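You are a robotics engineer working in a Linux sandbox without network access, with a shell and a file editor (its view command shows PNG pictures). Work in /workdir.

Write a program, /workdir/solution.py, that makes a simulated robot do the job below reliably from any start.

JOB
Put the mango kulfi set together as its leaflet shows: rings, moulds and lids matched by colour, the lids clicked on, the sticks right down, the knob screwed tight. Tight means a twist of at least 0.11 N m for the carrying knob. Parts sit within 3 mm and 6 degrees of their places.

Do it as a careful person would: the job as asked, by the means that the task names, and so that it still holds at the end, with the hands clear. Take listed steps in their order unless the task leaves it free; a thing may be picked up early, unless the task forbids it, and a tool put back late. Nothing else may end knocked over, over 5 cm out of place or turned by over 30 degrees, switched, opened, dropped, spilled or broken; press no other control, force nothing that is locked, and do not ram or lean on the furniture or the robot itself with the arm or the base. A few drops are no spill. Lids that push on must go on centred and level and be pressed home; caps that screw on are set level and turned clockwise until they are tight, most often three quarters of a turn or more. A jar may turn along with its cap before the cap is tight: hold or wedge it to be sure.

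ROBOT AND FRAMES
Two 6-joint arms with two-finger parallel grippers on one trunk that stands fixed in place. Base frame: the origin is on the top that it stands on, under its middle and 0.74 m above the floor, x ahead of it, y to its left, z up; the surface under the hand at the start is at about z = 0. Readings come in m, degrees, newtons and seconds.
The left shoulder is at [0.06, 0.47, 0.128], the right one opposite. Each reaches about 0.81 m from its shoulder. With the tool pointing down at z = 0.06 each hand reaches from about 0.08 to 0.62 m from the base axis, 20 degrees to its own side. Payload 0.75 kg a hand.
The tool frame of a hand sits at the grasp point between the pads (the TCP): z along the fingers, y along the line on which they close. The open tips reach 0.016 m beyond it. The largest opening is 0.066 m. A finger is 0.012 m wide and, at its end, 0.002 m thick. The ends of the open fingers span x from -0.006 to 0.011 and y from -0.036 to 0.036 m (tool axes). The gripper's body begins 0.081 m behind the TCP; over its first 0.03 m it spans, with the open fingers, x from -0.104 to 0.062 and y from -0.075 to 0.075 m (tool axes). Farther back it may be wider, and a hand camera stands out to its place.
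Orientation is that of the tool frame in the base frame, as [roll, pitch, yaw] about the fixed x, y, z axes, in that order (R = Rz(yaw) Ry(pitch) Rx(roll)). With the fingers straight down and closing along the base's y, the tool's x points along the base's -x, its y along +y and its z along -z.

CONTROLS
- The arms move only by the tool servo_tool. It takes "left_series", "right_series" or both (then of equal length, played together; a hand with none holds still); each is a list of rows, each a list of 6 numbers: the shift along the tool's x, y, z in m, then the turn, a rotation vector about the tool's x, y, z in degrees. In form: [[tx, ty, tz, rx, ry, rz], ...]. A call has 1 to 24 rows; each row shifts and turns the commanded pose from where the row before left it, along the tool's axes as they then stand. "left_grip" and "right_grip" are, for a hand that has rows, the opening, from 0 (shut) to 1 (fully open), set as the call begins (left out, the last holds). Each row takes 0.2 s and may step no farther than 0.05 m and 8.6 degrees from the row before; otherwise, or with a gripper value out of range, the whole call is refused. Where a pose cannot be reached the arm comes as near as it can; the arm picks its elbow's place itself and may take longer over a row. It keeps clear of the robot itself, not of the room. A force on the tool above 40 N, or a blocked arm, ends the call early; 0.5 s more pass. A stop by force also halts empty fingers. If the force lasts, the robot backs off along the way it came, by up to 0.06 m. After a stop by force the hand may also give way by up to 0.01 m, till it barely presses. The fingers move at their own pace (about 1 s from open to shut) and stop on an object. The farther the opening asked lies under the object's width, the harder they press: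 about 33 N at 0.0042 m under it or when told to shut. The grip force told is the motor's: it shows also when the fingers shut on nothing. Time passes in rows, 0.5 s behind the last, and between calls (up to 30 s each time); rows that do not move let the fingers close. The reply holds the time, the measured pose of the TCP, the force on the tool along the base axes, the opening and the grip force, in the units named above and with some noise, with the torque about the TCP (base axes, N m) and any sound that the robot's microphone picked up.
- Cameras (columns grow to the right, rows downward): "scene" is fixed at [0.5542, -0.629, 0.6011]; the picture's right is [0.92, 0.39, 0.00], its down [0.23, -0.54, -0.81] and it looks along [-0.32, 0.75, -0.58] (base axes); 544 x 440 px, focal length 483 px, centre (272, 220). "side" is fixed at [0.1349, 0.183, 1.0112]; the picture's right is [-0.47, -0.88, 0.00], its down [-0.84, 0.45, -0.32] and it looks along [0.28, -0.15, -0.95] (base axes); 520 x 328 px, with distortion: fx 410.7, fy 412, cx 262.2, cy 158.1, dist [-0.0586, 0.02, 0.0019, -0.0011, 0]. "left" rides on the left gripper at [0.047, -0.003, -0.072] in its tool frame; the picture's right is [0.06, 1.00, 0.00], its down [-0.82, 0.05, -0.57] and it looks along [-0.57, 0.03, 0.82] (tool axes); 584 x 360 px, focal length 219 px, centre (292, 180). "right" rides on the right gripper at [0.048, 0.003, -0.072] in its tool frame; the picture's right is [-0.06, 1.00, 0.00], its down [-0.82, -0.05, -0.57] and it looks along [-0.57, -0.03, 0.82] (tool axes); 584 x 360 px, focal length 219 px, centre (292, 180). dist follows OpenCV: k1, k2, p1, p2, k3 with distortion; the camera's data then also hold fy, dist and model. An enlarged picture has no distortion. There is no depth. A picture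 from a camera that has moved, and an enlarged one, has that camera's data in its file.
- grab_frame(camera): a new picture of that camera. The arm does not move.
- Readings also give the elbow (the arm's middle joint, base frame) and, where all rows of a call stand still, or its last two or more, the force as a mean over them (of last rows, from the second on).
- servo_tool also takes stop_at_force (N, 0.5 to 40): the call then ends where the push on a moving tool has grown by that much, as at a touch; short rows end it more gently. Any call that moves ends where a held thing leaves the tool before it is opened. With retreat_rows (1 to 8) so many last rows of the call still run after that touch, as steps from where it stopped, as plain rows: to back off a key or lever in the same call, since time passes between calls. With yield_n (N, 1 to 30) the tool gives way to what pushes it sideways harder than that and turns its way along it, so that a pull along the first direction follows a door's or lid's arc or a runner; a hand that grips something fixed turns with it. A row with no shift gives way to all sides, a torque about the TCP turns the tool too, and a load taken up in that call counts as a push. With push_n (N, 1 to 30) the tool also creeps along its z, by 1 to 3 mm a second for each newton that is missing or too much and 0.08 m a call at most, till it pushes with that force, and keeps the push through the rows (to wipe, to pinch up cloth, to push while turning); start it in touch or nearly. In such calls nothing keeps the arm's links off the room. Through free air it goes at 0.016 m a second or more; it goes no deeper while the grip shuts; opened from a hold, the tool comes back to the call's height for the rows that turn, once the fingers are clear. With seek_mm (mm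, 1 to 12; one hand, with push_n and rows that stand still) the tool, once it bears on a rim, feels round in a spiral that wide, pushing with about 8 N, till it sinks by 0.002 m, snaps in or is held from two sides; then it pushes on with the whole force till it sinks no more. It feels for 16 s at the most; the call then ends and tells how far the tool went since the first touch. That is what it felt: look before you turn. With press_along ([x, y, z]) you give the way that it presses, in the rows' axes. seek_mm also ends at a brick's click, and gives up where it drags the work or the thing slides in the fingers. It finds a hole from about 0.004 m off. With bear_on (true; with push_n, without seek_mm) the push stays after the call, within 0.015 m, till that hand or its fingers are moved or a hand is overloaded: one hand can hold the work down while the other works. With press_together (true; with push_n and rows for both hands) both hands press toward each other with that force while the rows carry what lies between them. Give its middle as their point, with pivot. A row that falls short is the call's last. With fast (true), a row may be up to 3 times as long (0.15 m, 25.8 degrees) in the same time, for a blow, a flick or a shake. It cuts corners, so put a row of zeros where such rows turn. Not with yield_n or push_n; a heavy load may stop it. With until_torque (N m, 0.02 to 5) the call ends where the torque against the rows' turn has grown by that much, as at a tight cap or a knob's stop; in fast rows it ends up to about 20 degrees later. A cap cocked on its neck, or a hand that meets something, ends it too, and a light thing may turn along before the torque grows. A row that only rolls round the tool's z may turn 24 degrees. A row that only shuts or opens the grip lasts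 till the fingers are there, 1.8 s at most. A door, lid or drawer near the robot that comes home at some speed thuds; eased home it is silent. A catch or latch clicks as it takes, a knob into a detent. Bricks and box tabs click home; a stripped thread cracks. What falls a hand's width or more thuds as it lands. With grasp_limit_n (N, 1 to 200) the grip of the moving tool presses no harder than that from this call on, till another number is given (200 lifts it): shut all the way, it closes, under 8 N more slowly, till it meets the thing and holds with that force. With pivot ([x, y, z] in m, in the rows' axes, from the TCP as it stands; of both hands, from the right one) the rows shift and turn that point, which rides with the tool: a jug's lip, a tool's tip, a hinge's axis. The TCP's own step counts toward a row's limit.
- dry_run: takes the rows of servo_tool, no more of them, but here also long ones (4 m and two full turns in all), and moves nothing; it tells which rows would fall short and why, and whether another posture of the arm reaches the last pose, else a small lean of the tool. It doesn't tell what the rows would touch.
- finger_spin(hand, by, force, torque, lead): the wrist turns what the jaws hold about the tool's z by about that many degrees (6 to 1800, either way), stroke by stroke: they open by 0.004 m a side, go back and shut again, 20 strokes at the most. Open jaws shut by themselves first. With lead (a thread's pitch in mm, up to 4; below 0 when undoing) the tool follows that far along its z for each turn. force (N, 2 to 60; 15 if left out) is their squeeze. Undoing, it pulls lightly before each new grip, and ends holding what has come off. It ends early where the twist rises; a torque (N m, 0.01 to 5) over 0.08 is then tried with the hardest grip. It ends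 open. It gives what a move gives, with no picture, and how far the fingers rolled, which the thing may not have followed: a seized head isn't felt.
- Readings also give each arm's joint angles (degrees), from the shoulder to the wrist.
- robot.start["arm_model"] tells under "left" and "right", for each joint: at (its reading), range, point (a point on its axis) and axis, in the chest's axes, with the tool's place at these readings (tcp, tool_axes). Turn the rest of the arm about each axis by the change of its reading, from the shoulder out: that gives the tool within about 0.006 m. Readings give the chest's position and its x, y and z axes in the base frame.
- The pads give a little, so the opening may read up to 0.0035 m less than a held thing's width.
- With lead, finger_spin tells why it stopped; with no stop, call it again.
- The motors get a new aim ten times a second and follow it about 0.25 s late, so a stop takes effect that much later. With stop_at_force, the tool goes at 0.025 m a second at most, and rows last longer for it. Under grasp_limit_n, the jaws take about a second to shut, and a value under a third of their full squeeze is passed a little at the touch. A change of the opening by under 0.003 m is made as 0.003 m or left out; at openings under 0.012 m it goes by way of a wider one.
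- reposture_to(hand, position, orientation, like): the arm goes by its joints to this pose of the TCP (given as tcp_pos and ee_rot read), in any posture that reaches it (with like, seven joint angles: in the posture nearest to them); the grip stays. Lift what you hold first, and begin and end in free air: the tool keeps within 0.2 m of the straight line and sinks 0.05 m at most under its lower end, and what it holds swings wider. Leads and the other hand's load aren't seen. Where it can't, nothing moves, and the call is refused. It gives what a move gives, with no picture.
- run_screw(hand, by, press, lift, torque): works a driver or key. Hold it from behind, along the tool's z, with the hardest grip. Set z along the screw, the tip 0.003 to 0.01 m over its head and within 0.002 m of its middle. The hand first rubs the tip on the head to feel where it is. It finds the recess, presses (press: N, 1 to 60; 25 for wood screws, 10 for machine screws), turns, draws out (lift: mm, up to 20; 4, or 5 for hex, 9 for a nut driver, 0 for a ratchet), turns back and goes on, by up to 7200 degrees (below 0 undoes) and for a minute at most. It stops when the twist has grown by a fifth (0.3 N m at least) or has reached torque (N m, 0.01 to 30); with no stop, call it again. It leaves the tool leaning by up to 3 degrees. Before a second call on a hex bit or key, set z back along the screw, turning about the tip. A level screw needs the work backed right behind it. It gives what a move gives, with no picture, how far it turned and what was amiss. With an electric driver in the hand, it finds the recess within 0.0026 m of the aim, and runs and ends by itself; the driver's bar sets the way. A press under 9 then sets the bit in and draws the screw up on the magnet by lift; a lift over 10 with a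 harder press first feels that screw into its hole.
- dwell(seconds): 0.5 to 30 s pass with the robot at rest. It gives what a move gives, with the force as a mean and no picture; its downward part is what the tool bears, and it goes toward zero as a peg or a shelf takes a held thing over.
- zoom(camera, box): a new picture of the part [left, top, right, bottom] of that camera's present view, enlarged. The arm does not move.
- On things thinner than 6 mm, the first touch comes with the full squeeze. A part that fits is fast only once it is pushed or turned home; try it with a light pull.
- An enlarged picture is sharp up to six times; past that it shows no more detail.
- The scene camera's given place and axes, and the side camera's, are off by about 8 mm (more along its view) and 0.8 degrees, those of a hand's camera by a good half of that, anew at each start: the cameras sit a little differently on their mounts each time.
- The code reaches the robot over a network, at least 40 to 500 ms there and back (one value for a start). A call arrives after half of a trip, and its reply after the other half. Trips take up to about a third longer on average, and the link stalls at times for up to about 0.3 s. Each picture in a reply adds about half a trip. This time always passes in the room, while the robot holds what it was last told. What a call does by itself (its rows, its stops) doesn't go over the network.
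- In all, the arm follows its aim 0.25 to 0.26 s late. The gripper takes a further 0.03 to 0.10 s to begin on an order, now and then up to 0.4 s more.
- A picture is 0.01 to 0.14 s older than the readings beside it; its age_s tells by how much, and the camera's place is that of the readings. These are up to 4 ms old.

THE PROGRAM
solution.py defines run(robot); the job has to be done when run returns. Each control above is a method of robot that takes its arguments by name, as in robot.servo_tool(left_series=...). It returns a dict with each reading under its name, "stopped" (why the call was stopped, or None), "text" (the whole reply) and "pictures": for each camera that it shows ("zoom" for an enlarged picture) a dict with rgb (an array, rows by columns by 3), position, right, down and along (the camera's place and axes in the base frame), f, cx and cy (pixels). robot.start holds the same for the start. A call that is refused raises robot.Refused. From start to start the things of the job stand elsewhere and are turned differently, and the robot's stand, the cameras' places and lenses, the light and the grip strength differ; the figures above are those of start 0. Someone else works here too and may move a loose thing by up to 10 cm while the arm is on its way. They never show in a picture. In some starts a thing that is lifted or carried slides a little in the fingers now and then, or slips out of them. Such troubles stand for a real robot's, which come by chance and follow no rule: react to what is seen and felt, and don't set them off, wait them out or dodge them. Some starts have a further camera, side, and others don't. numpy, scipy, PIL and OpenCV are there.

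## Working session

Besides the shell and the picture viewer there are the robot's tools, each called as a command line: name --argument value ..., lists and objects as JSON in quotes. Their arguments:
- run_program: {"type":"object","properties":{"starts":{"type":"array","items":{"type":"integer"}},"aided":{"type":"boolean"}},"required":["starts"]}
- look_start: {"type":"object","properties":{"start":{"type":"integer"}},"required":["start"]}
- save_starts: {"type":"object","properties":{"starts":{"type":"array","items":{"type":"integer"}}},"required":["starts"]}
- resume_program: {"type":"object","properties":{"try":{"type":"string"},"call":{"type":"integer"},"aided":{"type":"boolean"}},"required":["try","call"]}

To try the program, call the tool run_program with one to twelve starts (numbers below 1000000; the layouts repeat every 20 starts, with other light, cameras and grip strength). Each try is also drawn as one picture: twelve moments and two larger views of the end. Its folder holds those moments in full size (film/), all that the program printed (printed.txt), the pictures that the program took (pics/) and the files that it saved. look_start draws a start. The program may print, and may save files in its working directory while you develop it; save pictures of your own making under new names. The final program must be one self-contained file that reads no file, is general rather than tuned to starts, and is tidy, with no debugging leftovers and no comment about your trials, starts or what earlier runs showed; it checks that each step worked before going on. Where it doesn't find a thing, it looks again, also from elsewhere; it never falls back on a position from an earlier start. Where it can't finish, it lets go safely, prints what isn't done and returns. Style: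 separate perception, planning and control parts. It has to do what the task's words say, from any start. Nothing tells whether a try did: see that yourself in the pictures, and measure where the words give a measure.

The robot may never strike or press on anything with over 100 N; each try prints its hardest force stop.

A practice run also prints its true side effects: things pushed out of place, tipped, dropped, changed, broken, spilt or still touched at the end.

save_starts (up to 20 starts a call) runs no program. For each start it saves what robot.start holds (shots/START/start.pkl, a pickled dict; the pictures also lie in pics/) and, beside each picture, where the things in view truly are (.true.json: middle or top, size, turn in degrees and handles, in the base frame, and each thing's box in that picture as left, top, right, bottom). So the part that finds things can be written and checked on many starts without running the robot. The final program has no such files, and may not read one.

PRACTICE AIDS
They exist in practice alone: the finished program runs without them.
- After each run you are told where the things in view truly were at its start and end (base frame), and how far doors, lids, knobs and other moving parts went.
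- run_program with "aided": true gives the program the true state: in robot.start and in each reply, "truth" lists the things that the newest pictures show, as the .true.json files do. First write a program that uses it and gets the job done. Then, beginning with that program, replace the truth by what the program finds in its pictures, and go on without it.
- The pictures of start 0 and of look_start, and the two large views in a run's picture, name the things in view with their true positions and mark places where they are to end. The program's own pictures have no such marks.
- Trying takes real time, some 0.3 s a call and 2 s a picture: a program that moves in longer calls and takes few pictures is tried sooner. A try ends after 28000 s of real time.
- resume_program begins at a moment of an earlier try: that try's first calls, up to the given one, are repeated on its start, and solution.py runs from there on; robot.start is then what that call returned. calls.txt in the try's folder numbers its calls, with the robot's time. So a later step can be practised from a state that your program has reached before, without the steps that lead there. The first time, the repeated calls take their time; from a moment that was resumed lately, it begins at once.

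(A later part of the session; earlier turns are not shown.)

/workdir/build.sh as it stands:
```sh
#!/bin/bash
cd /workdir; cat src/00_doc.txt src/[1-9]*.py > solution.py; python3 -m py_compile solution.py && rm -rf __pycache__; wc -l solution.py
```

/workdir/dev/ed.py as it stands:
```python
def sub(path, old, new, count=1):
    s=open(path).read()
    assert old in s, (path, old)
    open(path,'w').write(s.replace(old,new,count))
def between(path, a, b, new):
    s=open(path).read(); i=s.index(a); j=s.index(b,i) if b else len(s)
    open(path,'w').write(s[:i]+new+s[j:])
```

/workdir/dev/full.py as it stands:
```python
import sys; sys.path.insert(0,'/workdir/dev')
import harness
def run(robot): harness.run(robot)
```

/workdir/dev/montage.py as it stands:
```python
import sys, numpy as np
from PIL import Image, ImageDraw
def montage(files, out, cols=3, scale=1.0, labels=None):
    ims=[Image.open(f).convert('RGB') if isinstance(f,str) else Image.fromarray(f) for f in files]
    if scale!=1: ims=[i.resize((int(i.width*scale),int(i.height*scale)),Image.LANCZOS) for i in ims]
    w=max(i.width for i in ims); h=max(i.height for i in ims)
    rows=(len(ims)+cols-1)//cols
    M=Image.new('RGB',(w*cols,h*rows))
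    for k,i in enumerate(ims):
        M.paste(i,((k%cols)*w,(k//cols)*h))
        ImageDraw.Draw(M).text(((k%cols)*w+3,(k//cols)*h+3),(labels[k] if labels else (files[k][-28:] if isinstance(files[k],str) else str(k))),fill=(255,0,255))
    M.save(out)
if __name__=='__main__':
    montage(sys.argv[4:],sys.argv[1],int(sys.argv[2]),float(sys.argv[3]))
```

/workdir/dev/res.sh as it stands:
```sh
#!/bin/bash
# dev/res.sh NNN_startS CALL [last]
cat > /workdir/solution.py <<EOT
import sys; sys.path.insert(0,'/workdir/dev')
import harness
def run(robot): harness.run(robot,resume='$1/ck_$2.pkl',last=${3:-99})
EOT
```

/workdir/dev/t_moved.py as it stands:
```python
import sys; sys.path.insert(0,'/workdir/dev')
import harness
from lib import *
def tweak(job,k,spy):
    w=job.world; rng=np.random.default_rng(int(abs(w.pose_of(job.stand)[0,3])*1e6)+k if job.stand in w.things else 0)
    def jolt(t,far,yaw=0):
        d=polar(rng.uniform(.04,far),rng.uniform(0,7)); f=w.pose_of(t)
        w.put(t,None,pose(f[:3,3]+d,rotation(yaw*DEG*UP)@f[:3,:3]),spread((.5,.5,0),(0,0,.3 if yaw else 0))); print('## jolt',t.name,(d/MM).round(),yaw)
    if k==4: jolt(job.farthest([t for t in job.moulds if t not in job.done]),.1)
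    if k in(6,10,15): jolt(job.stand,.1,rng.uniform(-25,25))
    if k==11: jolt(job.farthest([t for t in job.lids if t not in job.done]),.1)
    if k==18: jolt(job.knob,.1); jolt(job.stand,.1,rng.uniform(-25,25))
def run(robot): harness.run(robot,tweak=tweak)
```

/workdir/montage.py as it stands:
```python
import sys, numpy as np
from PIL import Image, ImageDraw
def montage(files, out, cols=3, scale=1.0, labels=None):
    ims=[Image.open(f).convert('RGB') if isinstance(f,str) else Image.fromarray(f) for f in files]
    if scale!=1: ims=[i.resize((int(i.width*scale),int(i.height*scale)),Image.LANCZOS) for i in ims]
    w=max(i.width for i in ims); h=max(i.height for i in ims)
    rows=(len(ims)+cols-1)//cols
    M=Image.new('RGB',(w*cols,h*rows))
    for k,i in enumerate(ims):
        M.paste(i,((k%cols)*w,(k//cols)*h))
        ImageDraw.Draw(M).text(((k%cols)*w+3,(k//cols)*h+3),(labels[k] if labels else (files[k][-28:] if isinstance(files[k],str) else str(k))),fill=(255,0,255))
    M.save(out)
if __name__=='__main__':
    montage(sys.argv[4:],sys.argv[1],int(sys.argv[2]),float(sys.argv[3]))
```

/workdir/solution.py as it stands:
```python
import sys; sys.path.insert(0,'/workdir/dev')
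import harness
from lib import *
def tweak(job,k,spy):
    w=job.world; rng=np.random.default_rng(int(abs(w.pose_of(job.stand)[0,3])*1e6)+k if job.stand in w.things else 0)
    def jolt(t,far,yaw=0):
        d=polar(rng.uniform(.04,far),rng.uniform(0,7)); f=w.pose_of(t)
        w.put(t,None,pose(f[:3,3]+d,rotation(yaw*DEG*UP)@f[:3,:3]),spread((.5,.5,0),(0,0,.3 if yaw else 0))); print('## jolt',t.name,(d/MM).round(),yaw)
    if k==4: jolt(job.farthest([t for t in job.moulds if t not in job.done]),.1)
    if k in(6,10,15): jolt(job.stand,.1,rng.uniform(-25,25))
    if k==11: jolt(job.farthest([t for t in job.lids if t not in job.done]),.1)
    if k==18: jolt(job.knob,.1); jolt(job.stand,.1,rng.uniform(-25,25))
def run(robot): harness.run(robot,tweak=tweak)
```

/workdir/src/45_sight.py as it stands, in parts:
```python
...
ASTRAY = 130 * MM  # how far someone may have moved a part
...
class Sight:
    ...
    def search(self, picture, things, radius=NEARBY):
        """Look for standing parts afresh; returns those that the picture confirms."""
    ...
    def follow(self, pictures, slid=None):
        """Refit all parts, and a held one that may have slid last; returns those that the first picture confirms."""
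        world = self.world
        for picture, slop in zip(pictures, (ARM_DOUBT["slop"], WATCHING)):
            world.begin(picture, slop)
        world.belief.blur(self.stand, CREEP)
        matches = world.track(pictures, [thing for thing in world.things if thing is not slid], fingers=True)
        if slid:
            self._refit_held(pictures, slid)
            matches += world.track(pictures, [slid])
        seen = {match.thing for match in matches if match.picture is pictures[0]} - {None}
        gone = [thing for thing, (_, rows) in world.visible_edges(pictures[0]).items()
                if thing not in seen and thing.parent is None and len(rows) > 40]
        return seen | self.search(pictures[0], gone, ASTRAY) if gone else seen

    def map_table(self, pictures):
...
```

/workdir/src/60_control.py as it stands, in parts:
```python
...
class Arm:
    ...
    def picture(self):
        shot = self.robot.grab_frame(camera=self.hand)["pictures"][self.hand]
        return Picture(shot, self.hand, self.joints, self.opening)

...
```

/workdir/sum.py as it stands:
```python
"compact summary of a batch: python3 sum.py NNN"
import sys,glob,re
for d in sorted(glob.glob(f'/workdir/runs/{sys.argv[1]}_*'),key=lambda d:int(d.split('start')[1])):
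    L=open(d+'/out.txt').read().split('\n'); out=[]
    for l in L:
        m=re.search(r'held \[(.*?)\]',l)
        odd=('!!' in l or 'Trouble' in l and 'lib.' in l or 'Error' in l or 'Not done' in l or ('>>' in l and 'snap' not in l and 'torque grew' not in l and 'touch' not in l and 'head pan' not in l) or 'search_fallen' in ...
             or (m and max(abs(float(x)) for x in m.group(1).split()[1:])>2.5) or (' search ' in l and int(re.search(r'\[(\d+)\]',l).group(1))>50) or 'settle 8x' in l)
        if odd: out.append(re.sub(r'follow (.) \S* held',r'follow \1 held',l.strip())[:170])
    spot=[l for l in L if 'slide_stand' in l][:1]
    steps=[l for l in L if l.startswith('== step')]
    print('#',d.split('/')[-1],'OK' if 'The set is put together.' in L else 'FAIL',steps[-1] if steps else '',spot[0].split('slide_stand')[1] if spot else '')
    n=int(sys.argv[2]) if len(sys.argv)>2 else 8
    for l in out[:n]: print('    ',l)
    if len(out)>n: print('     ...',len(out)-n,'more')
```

run_program --starts '[110,111,112]'

```text
start 110: the program ran to its end; ended at 1153 s after 660 calls; force stops 0; side effects: none; picture: runs/032_start110/film.png
truly, at the start (base frame, m): kulfi stand middle [0.385, 0.063, 0.047], turned -16.0 degrees; red kulfi mould middle [0.447, 0.314, 0.045], turned -89.0 degrees; yellow kulfi mould middle [0.357, 0.353, 0.045], turned -89.0 degrees; green kulfi mould middle [0.446, 0.394, 0.045], turned -89.0 degrees; blue kulfi mould middle [0.448, 0.234, 0.045], turned -89.0 degrees; white kulfi mould middle [0.358, 0.273, 0.045], turned -89.0 degrees; bamboo stick middle [0.456, -0.107, 0.069], turned -93.0 degrees; bamboo stick middle [0.454, -0.152, 0.069], turned -93.0 degrees; bamboo stick middle [0.451,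 -0.196, 0.069], turned -93.0 degrees; bamboo stick middle [0.449, -0.241, 0.069], turned -93.0 degrees; bamboo stick middle [0.446, -0.286, 0.069], turned -93.0 degrees; red mould lid middle [0.352, -0.271, 0.015], turned -93.0 degrees; yellow mould lid middle [0.36, -0.112, 0.015], turned -93.0 degrees; green mould lid middle [0.273, -0.147, 0.015], turned -93.0 degrees; blue mould lid middle [0.356, -0.191, 0.015], turned -93.0 degrees; white mould lid middle [0.269, -0.227, 0.015], turned -93.0 degrees
truly, at the end (base frame, m): kulfi stand middle [0.19, 0.018, 0.047], turned -14.0 degrees; red kulfi mould middle [0.178, -0.036, 0.055], turned -143.0 degrees; yellow kulfi mould middle [0.237, -0.011, 0.055], turned -143.0 degrees; green kulfi mould middle [0.234, 0.055, 0.055], turned -149.0 degrees; blue kulfi mould middle [0.17, 0.07, 0.055], turned -151.0 degrees; white kulfi mould middle [0.135, 0.014, 0.055], turned -143.0 degrees; bamboo stick middle [0.235, 0.054, 0.083], turned -18.0 degrees; bamboo stick middle [0.17, 0.07, 0.083], turned -25.0 degrees; bamboo stick middle [0.237, -0.011, 0.083], turned -19.0 degrees; bamboo stick middle [0.135, 0.014, 0.083], turned 19.0 degrees; bamboo stick middle [0.179, -0.037, 0.083], turned -14.0 degrees; red mould lid middle [0.178, -0.036, 0.095], turned -27.0 degrees; yellow mould lid middle [0.237, -0.011, 0.095], turned -110.0 degrees; green mould lid middle [0.234, 0.055, 0.095], turned -36.0 degrees; blue mould lid middle [0.17, 0.07, 0.095], turned -158.0 degrees; white mould lid middle [0.135, 0.014, 0.095], turned -66.0 degrees

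start 111: the program ran to its end; ended at 2520 s after 853 calls; force stops 0; side effects: none; picture: runs/032_start111/film.png
truly, at the start (base frame, m): kulfi stand middle [0.371, 0.065, 0.047], turned 25.0 degrees; red kulfi mould middle [0.45, 0.33, 0.045], turned -90.0 degrees; yellow kulfi mould middle [0.36, 0.37, 0.045], turned -90.0 degrees; green kulfi mould middle [0.45, 0.41, 0.045], turned -90.0 degrees; blue kulfi mould middle [0.45, 0.25, 0.045], turned -90.0 degrees; white kulfi mould middle [0.36, 0.29, 0.045], turned -90.0 degrees; bamboo stick middle [0.419, -0.111, 0.069], turned -89.0 degrees; bamboo stick middle [0.42, -0.156, 0.069], turned -89.0 degrees; bamboo stick middle [0.422, -0.201, 0.069], turned -89.0 degrees; bamboo stick middle [0.422, -0.246, 0.069], turned -89.0 degrees; bamboo stick middle [0.424, -0.291, 0.069], turned -89.0 degrees; red mould lid middle [0.328, -0.283, 0.015], turned -89.0 degrees; yellow mould lid middle [0.325, -0.123, 0.015], turned -89.0 degrees; green mould lid middle [0.241, -0.165, 0.015], turned -89.0 degrees; blue mould lid middle [0.327, -0.203, 0.015], turned -89.0 degrees; white mould lid middle [0.243, -0.245, 0.015], turned -89.0 degrees
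truly, at the end (base frame, m): kulfi stand middle [0.192, 0.017, 0.047], turned 27.0 degrees; red kulfi mould middle [0.217, -0.031, 0.055], turned -142.0 degrees; yellow kulfi mould middle [0.246, 0.027, 0.055], turned -140.0 degrees; green kulfi mould middle [0.2, 0.074, 0.055], turned -152.0 degrees; blue kulfi mould middle [0.142, 0.043, 0.055], turned -141.0 degrees; white kulfi mould middle [0.153, -0.022, 0.055], turned -138.0 degrees; bamboo stick middle [0.316, -0.143, 0.007], turned -52.0 degrees; bamboo stick middle [0.422, -0.157, 0.069], turned -89.0 degrees; bamboo stick middle [0.423, -0.202, 0.069], turned -89.0 degrees; bamboo stick middle [0.424, -0.247, 0.069], turned -89.0 degrees; bamboo stick middle [0.424, -0.292, 0.069], turned -89.0 degrees; red mould lid middle [0.217, -0.031, 0.095], turned -68.0 degrees; yellow mould lid middle [0.246, 0.027, 0.095], turned -89.0 degrees; green mould lid middle [0.2, 0.074, 0.095], turned -73.0 degrees; blue mould lid middle [0.142, 0.043, 0.095], turned -112.0 degrees; white mould lid middle [0.153, -0.022, 0.095], turned -61.0 degrees

start 112: the program ran to its end; ended at 1396 s after 682 calls; force stops 0; side effects: none; picture: runs/032_start112/film.png
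truly, at the start (base frame, m): kulfi stand middle [0.332, 0.058, 0.047], turned 161.0 degrees; red kulfi mould middle [0.45, 0.33, 0.045], turned -90.0 degrees; yellow kulfi mould middle [0.36, 0.37, 0.045], turned -90.0 degrees; green kulfi mould middle [0.45, 0.41, 0.045], turned -90.0 degrees; blue kulfi mould middle [0.45, 0.25, 0.045], turned -90.0 degrees; white kulfi mould middle [0.36, 0.29, 0.045], turned -90.0 degrees; bamboo stick middle [0.439, -0.114, 0.069], turned -88.0 degrees; bamboo stick middle [0.44, -0.159, 0.069], turned -88.0 degrees; bamboo stick middle [0.441, -0.204, 0.069], turned -88.0 degrees; bamboo stick middle [0.442, -0.249, 0.069], turned -88.0 degrees; bamboo stick middle [0.444, -0.294, 0.069], turned -88.0 degrees; red mould lid middle [0.349, -0.286, 0.015], turned -88.0 degrees; yellow mould lid middle [0.344, -0.126, 0.015], turned -88.0 degrees; green mould lid middle [0.26, -0.169, 0.015], turned -88.0 degrees; blue mould lid middle [0.346, -0.206, 0.015], turned -88.0 degrees; white mould lid middle [0.262, -0.249, 0.015], turned -88.0 degrees
truly, at the end (base frame, m): kulfi stand middle [0.187, 0.019, 0.047], turned 171.0 degrees; red kulfi mould middle [0.197, 0.075, 0.055], turned -143.0 degrees; yellow kulfi mould middle [0.138, 0.044, 0.055], turned -152.0 degrees; green kulfi mould middle [0.148, -0.02, 0.055], turned -161.0 degrees; blue kulfi mould middle [0.213, -0.03, 0.055], turned -136.0 degrees; white kulfi mould middle [0.243, 0.028, 0.055], turned -126.0 degrees; bamboo stick middle [0.197, 0.075, 0.083], turned -8.0 degrees; bamboo stick middle [0.242, 0.027, 0.083], turned -16.0 degrees; bamboo stick middle [0.138, 0.045, 0.083], turned 16.0 degrees; bamboo stick middle [0.214, -0.03, 0.083], turned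 -14.0 degrees; bamboo stick middle [0.148, -0.02, 0.083], turned -4.0 degrees; red mould lid middle [0.197, 0.075, 0.095], turned -31.0 degrees; yellow mould lid middle [0.138, 0.044, 0.095], turned -89.0 degrees; green mould lid middle [0.148, -0.02, 0.095], turned -65.0 degrees; blue mould lid middle [0.213, -0.03, 0.095], turned -14.0 degrees; white mould lid middle [0.243, 0.028, 0.095], turned -51.0 degrees
```

```bash
cd /workdir && cp dev/solution_031.py solution.py; for s in 110 112; do echo "# $s"; grep -E "##|!!| search |find|Not done|put together|Error" runs/032_start$s/out.txt | awk -F'[][]' '$2>50 || /##|put|Not|Error/' | cut -c1-130; done; echo "# 111"; n=$(grep -n "== step 12" runs/032_start111/out.txt | cut -d: -f1); sed -n "$n,+22p" runs/032_start111/out.txt | cut -c1-200; tail -5 runs/032_start111/out.txt | cut -c1-200
```

```text
# 110
## jolt yellow mould [-70.  33.   0.] 0
   [78] search l yemou  
## jolt steel stand [-13. -57.   0.] 12.19515490530437
   [141] search l ststa held [-0.0 -0.0 -0.0 -0.0 -0.0 0.0] 97/191 (3s)
## jolt steel stand [ 32. -33.   0.] -23.64161041295878
   [275] search r ststa held [-0.0 0.0 0.0 -0.0 -0.0 0.0] 92/154 (4s)
## jolt yellow lid [-82. -15.   0.] 0
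   [308] search r   
   [312] search r yelid  
## jolt steel stand [ 8. 57.  0.] 23.882144372889854
   [459] search r  held [0.0 0.0 0.0 0.0 0.0 0.0] 90/136 (3s)
   [463] search r ststa held [0.0 -0.0 0.0 -0.0 0.0 0.0]  (5s)
## jolt black knob [-68.  28.   0.] 0
## jolt steel stand [-56. -21.   0.] -19.93075739391429
   [546] search l blkno  
   [559] search l ststa held [-0.0 0.0 0.0 0.0 0.0 -0.0] 44/106 39/56 50/64 91/138 77/133 31/124 63/150 78/136 33/117 26/116 43/11
The set is put together.
# 112
## jolt green mould [-38. -15.   0.] 0
   [75] search l grmou  
## jolt steel stand [63. -8.  0.] 12.150667126179563
   [137] search l ststa held [0.0 0.0 -0.0 -0.0 -0.0 0.0] 94/187 (2s)
## jolt steel stand [-35.  83.   0.] -18.17882959243361
   [280] search r  held [0.0 0.0 0.0 0.0 0.0 0.0] 93/150 (5s)
   [284] search r ststa held [0.0 0.0 -0.0 0.0 0.0 -0.0]  (4s)
   [294] !! lower: the yellow lid does not sit right
## jolt blue lid [ 13. -75.   0.] 0
   [337] search r bllid  
## jolt steel stand [ 52. -76.   0.] 2.7442309166853533
   [480] search r ststa held [-0.0 0.0 -0.0 -0.0 -0.0 0.0] 96/123 (4s)
## jolt black knob [46.  3.  0.] 0
## jolt steel stand [-68.  50.   0.] 12.701838385124148
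   [559] search l blkno  
   [572] search l ststa held [0.0 0.0 -0.0 -0.0 0.0 -0.0] 98/108 (5s)
The set is put together.
# 111
== step 12 done at call 385, 66s
   [387] follow r basti,basti,basti  
   [391] grip bamboo stick at [417.5 -111.3 4.0] open 4.3 head 15 tilt 32 clear 16 
   [396] follow r basti,blkno held [-0.6 -0.0 1.8 -0.1 0.1 0.0] 97/123 
   [396] see_held tip [0.4 -2.4 9.3] 
   [400] search r ststa held [0.1 -0.0 -0.1 0.0 0.0 -0.0]  (5s)
   [405] follow r basti,blkno held [0.2 0.0 -0.6 -0.0 -0.1 0.0] 96/122 
   [405] see_held tip [-1.0 0.2 13.3] 
   [409] search r ststa held [0.1 -0.0 -0.1 0.0 0.0 -0.0]  (6s)
   [414] follow r basti,blkno held [-0.2 -0.0 0.3 0.0 -0.0 -0.0] 94/122 
   [414] see_held tip [0.1 -1.0 11.6] 
   [418] search r ststa held [-0.0 -0.0 0.0 0.0 0.0 -0.0]  (6s)
   [423] follow r basti,blkno held [-0.1 -0.0 0.2 0.0 -0.0 -0.0] 97/124 
   [423] see_held tip [0.2 -1.2 10.8] 
   [427] search r ststa held [0.1 -0.0 -0.1 0.0 0.0 -0.0]  (6s)
   [432] follow r basti,blkno held [-0.1 -0.0 0.1 0.0 -0.0 -0.0] 95/123 
   [432] see_held tip [0.6 -1.4 12.2] 
   [436] search r ststa held [0.2 0.0 -0.2 -0.0 0.1 0.0]  (6s)
   [441] follow r basti,blkno held [0.0 0.0 -0.1 -0.0 0.0 0.0] 96/122 
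   [441] see_held tip [-1.6 -1.1 12.5] 
   [445] search r ststa held [0.1 -0.0 -0.1 0.0 0.0 -0.0]  (6s)
   [445] !! aim: the bamboo stick cannot be brought over its place
Trouble: the bamboo stick cannot be brought over its place.
    raise Trouble(f"the {thing.name} cannot be brought over its place")
lib.Trouble: the bamboo stick cannot be brought over its place
   [842] settle 2x [2.8 3.8 1.6]->[0.3 0.3 -0.4] 
   [843] >> stopped in row 6 (right hand): the force on the tool changed by as much as was asked; the commanded pose now lies on the row's line, as far along as the tool got
Not done: bamboo stick, bamboo stick, bamboo stick, bamboo stick, bamboo stick, black knob.
```

```bash
cd /workdir && python3 montage.py view/a.png 2 0.6 runs/032_start111/ov/405.jpg runs/032_start111/ov/405s.jpg runs/032_start111/ov/409.jpg runs/032_start111/ov/385.jpg; grep -n "follow\|##" runs/032_start111/out.txt | sed -n 30,62p | cut -c1-150
```

```text
94:   [217] follow r blkno,blmou,grlid,grmou,ststa,yemou  
102:   [231] follow r blkno,blmou,grlid,grmou,ststa,yemou  
105:   [233] follow r basti,basti,blkno,grlid,ststa,yelid,yemou  
107:   [241] follow r blkno,blmou,grlid,grmou,ststa,yelid,yemou held [0.3 -0.1 -0.4 0.1 0.6 -0.0] 90/189 
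111:   [247] follow r blkno,blmou,grlid,grmou,ststa,yelid,yemou held [0.1 0.0 -0.3 0.0 -0.0 -0.0] 92/188 
114:   [253] follow r blkno,blmou,grlid,grmou,ststa,yelid,yemou  
116:   [256] follow r blkno,blmou,grlid,grmou,ststa,yelid,yemou  
123:   [269] follow r blkno,blmou,grlid,grmou,ststa,yelid,yemou  
126:## jolt steel stand [-25.  41.   0.] 20.851655480232353
128:   [271] follow r basti,blkno,bllid,remou,ststa,whlid,yelid  (4s)
132:   [280] follow r blkno,bllid,ststa held [1.0 -0.1 -0.5 0.0 0.5 -0.0]  (6s)
134:   [283] follow r blkno,bllid,blmou,grlid,grmou,remou,ststa,whmou,yelid,yemou held [-0.0 -0.0 0.0 0.0 0.0 -0.0] 91/196 
137:   [288] follow r blkno,bllid,grlid,remou,ststa,whmou,yemou held [0.1 0.1 -0.1 -0.1 0.7 0.0] 89/190 
140:   [294] follow r blkno,bllid,grlid,remou,ststa,yelid,yemou  
142:   [297] follow r blkno,bllid,grlid,grmou,ststa,yelid,yemou  
148:   [309] follow r blkno,bllid,grlid,grmou,ststa,yelid,yemou  
151:## jolt red lid [-47. -22.   0.] 0
153:   [312] follow r basti,basti,basti,grlid,relid,remou,ststa,whlid,yelid,yemou  
154:   [314] follow r basti,basti,basti,relid  
156:   [322] follow r grlid,grmou,relid,remou,ststa,yelid,yemou held [0.5 -0.1 0.6 0.1 0.3 -0.0] 95/204 
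160:   [328] follow r grmou,relid,remou,ststa,whmou,yelid held [-0.1 -0.0 0.1 0.1 -0.1 -0.0] 89/202 
163:   [334] follow r basti,basti,bllid,grlid,grmou,relid,ststa,yelid,yemou  
165:   [337] follow r blkno,bllid,blmou,grlid,grmou,relid,ststa,whmou,yelid  
171:   [349] follow r blkno,bllid,blmou,grlid,grmou,relid,ststa,whmou,yelid  
174:   [351] follow r basti,basti,basti,ststa,whlid,yelid  
176:   [359] follow r blkno,bllid,grlid,relid,ststa,whlid,whmou held [0.4 -0.1 -0.3 0.3 0.5 -0.1] 92/181 
179:   [364] follow r blkno,bllid,grlid,relid,remou,ststa,whlid,whmou held [0.0 0.1 -0.0 -0.2 0.1 0.1] 92/183 
182:   [370] follow r blkno,bllid,grlid,grmou,relid,remou,ststa,whlid,yelid  
184:   [373] follow r blkno,bllid,grlid,grmou,relid,remou,ststa,whlid,yelid  
190:   [385] follow r blkno,bllid,grlid,relid,ststa,whlid,yelid,yemou  
193:   [387] follow r basti,basti,basti  
195:   [396] follow r basti,blkno held [-0.6 -0.0 1.8 -0.1 0.1 0.0] 97/123 
198:   [405] follow r basti,blkno held [0.2 0.0 -0.6 -0.0 -0.1 0.0] 96/122 
```

View /workdir/view/a.png

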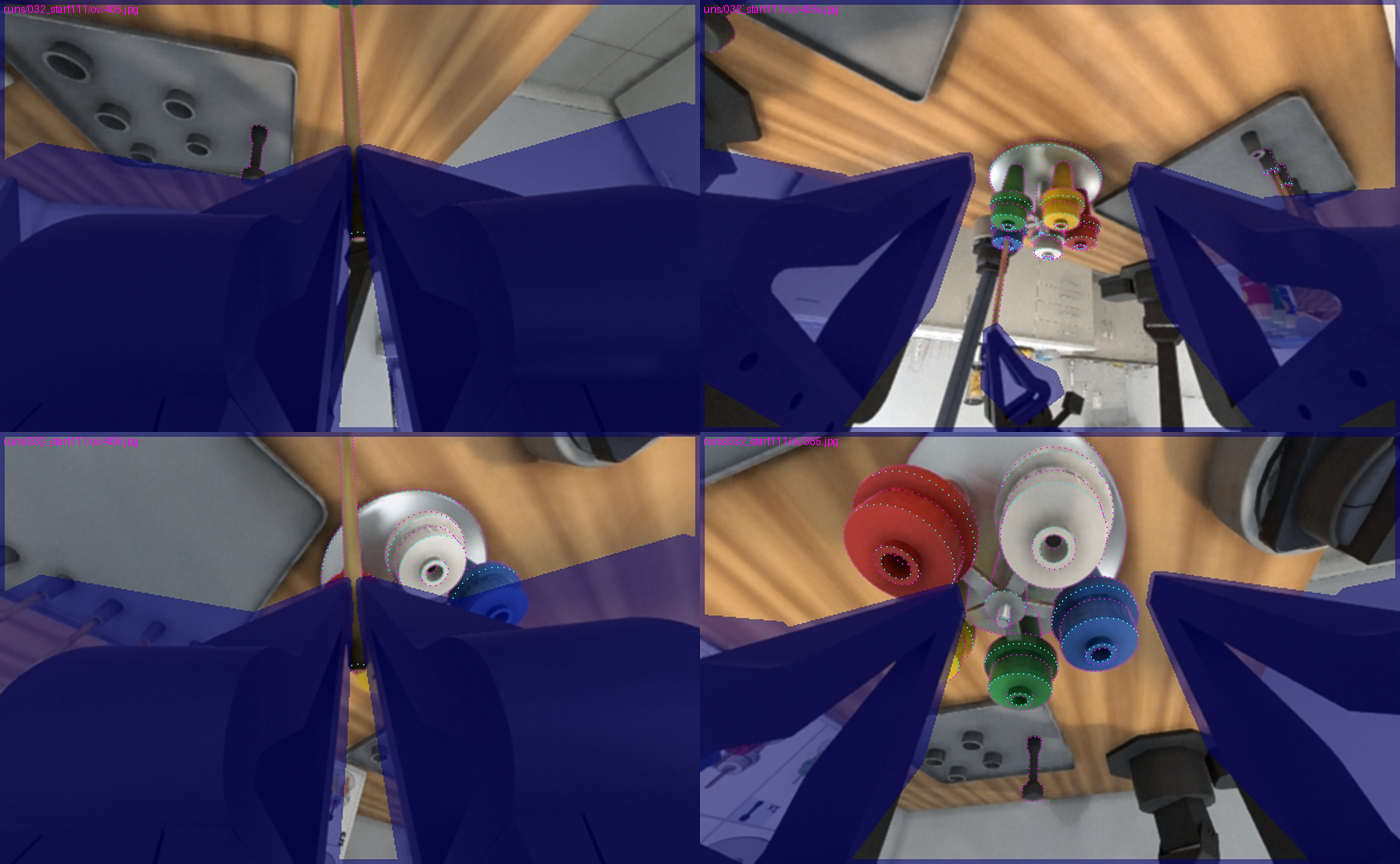

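```bash
cd /workdir && for d in runs/029_* runs/030_* runs/032_*; do echo -n "$(basename $d): "; grep "grip bamboo" $d/out.txt | sed -E 's/.*tilt ([0-9]+).*/\1/' | tr '\n' ' '; echo -n " | "; n=$(grep -n "== step 12" $d/out.txt | cut -d: -f1); sed -n "$n,+8p" $d/out.txt | grep -m1 held | cut -c1-90; done
python3 - <<'EOF'
import sys; sys.path.insert(0,'dev')
from ed import sub
sub('src/45_sight.py','''        """Refit all parts, and a held one that may have slid last; returns those that the first picture confirms."""
''','''        """Refit all parts, and a held one that may have slid last; returns those that the first picture confirms.

        A side view may vouch for the stand where that is out of the first picture.
        """
''')
sub('src/45_sight.py','''        return seen | self.search(pictures[0], gone, ASTRAY) if gone else seen
''','''        if self.stand not in gone:
            seen |= {self.stand} & {match.thing for match in matches}
        return seen | self.search(pictures[0], gone, ASTRAY) if gone else seen
''')
EOF
dev/res.sh 032_start111 385
```

```text
029_start50: 27 27 22 22 22  |    [439] follow r basti,bllid,grlid,ststa held [-0.9 -0.0 -0.4 -0.0 -1.1 0.0] 97/138 
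029_start55: 27 22 22 22 22  | 029_start57: 27 22 22 22 22  |    [377] follow r basti,blkno,bllid,ststa,whlid held [-0.9 0.3 0.2 -0.2 -0.2 0.1] 94/138 
029_start58: 27 22 22 22 22  |    [380] follow r basti,blkno,grlid held [-1.7 0.2 0.8 -0.1 -0.4 0.1] 93/130 
030_start50: 27 27 22 22 22  |    [383] follow r basti,blkno,bllid,grlid,ststa held [2.6 -0.3 -2.0 0.1 -0.4 -0.1] 80/140 
030_start59: 27 22 22 22 22  |    [392] follow r basti,blkno,bllid,ststa,whlid held [-0.7 0.6 -0.1 -0.3 -0.1 0.2] 95/138 
030_start60: 32 27 22 22 23  |    [401] follow r basti,blkno,grlid,yelid held [-1.6 0.2 1.1 -0.1 0.2 0.1] 89/129 
030_start61: 27 27 22 22 22  |    [411] follow r basti,blkno,relid held [-2.4 0.4 1.3 -0.2 -0.4 0.1] 93/132 
030_start62: 27 22 22 22 22  |    [392] follow r basti,blkno,grlid,ststa,yelid held [-0.9 -0.5 1.0 0.2 0.1 -0.1] 98/130 
030_start63: 27 27 22 22 22  |    [390] follow r basti,blkno,yelid held [-0.9 0.5 0.5 -0.3 -0.1 0.1] 95/132 
032_start110: 27 27 32 22 22  |    [401] follow r basti,blkno,bllid,grlid,ststa held [-0.3 -0.5 -0.2 0.2 -0.5 -0.1] 80/136
032_start111: 32  |    [396] follow r basti,blkno held [-0.6 -0.0 1.8 -0.1 0.1 0.0] 97/123 
032_start112: 27 22 22 22 22  |    [423] follow r basti,blkno,relid held [-2.0 -0.4 1.4 0.1 -0.5 -0.1] 98/134 
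```

resume_program --try "032_start111" --call 385

```text
start 111: the program ran to its end; ended at 1187 s after 254 calls; force stops 0; side effects: none; picture: runs/033_start111/film.png
truly, at the start (base frame, m): kulfi stand middle [0.371, 0.065, 0.047], turned 25.0 degrees; red kulfi mould middle [0.45, 0.33, 0.045], turned -90.0 degrees; yellow kulfi mould middle [0.36, 0.37, 0.045], turned -90.0 degrees; green kulfi mould middle [0.45, 0.41, 0.045], turned -90.0 degrees; blue kulfi mould middle [0.45, 0.25, 0.045], turned -90.0 degrees; white kulfi mould middle [0.36, 0.29, 0.045], turned -90.0 degrees; bamboo stick middle [0.419, -0.111, 0.069], turned -89.0 degrees; bamboo stick middle [0.42, -0.156, 0.069], turned -89.0 degrees; bamboo stick middle [0.422, -0.201, 0.069], turned -89.0 degrees; bamboo stick middle [0.422, -0.246, 0.069], turned -89.0 degrees; bamboo stick middle [0.424, -0.291, 0.069], turned -89.0 degrees; red mould lid middle [0.328, -0.283, 0.015], turned -89.0 degrees; yellow mould lid middle [0.325, -0.123, 0.015], turned -89.0 degrees; green mould lid middle [0.241, -0.165, 0.015], turned -89.0 degrees; blue mould lid middle [0.327, -0.203, 0.015], turned -89.0 degrees; white mould lid middle [0.243, -0.245, 0.015], turned -89.0 degrees
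truly, at the end (base frame, m): kulfi stand middle [0.192, 0.017, 0.047], turned 27.0 degrees; red kulfi mould middle [0.218, -0.031, 0.055], turned -144.0 degrees; yellow kulfi mould middle [0.247, 0.026, 0.055], turned -141.0 degrees; green kulfi mould middle [0.201, 0.074, 0.055], turned -154.0 degrees; blue kulfi mould middle [0.143, 0.042, 0.055], turned -142.0 degrees; white kulfi mould middle [0.153, -0.023, 0.055], turned -137.0 degrees; bamboo stick middle [0.201, 0.073, 0.083], turned -9.0 degrees; bamboo stick middle [0.246, 0.026, 0.083], turned -10.0 degrees; bamboo stick middle [0.144, 0.043, 0.083], turned 14.0 degrees; bamboo stick middle [0.219, -0.031, 0.083], turned -12.0 degrees; bamboo stick middle [0.153, -0.023, 0.083], turned -7.0 degrees; red mould lid middle [0.218, -0.031, 0.095], turned -69.0 degrees; yellow mould lid middle [0.247, 0.026, 0.095], turned -89.0 degrees; green mould lid middle [0.201, 0.074, 0.095], turned -74.0 degrees; blue mould lid middle [0.143, 0.042, 0.095], turned -113.0 degrees; white mould lid middle [0.153, -0.023, 0.095], turned -60.0 degrees
```

```bash
cd /workdir && python3 sum.py 033 12; sed -n 1,16p runs/033_start111/out.txt | cut -c1-170; ./build.sh
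```

```text
# 033_start111 OK == step 18 done at call 635, 271s 
   [387] follow r basti,basti,basti  
   [392] settle 2x [0.8 -0.4 -1.3]->[-1.3 0.7 0.5] 
   [393] grip bamboo stick at [417.5 -111.3 4.0] open 4.3 head 15 tilt 33 clear 17 
   [398] follow r basti,blkno,ststa held [-0.8 0.1 0.4 -0.1 0.2 0.1] 99/121 
   [398] see_held tip [0.6 -2.7 13.2] 
   [401] settle 2x [-0.9 0.1 5.9]->[0.2 0.1 0.8] 
   [403] follow r basti,blkno,ststa held [0.0 0.0 0.1 -0.0 0.1 0.0] 97/119 
   [403] see_held tip [-0.1 0.5 3.2] 
   [406] follow r basti,blkno,grlid,ststa held [0.7 0.1 -0.2 -0.1 0.6 0.0] 96/107 
   [406] see_held tip [-0.2 -0.3 -20.9] 
   [408] press 8 F[-1.1 -1.4 5.5] z136.1 
   [408] thread bamboo stick off 2.1 z -0.7 tilt 0.4 F[-1.1 -1.4 5.5] head 105 
   [414] follow r basti,blkno,bllid,grlid,ststa  
   [414] inspect bamboo stick off 0.1 z -1.3 tilt 0.4 
== step 13 done at call 414, 54s
   [417] follow r basti,basti,basti,basti  
1672 solution.py
```

```bash
cd /workdir && cp solution.py dev/solution_033.py && cp dev/full.py solution.py
```

```text
(no output)
```

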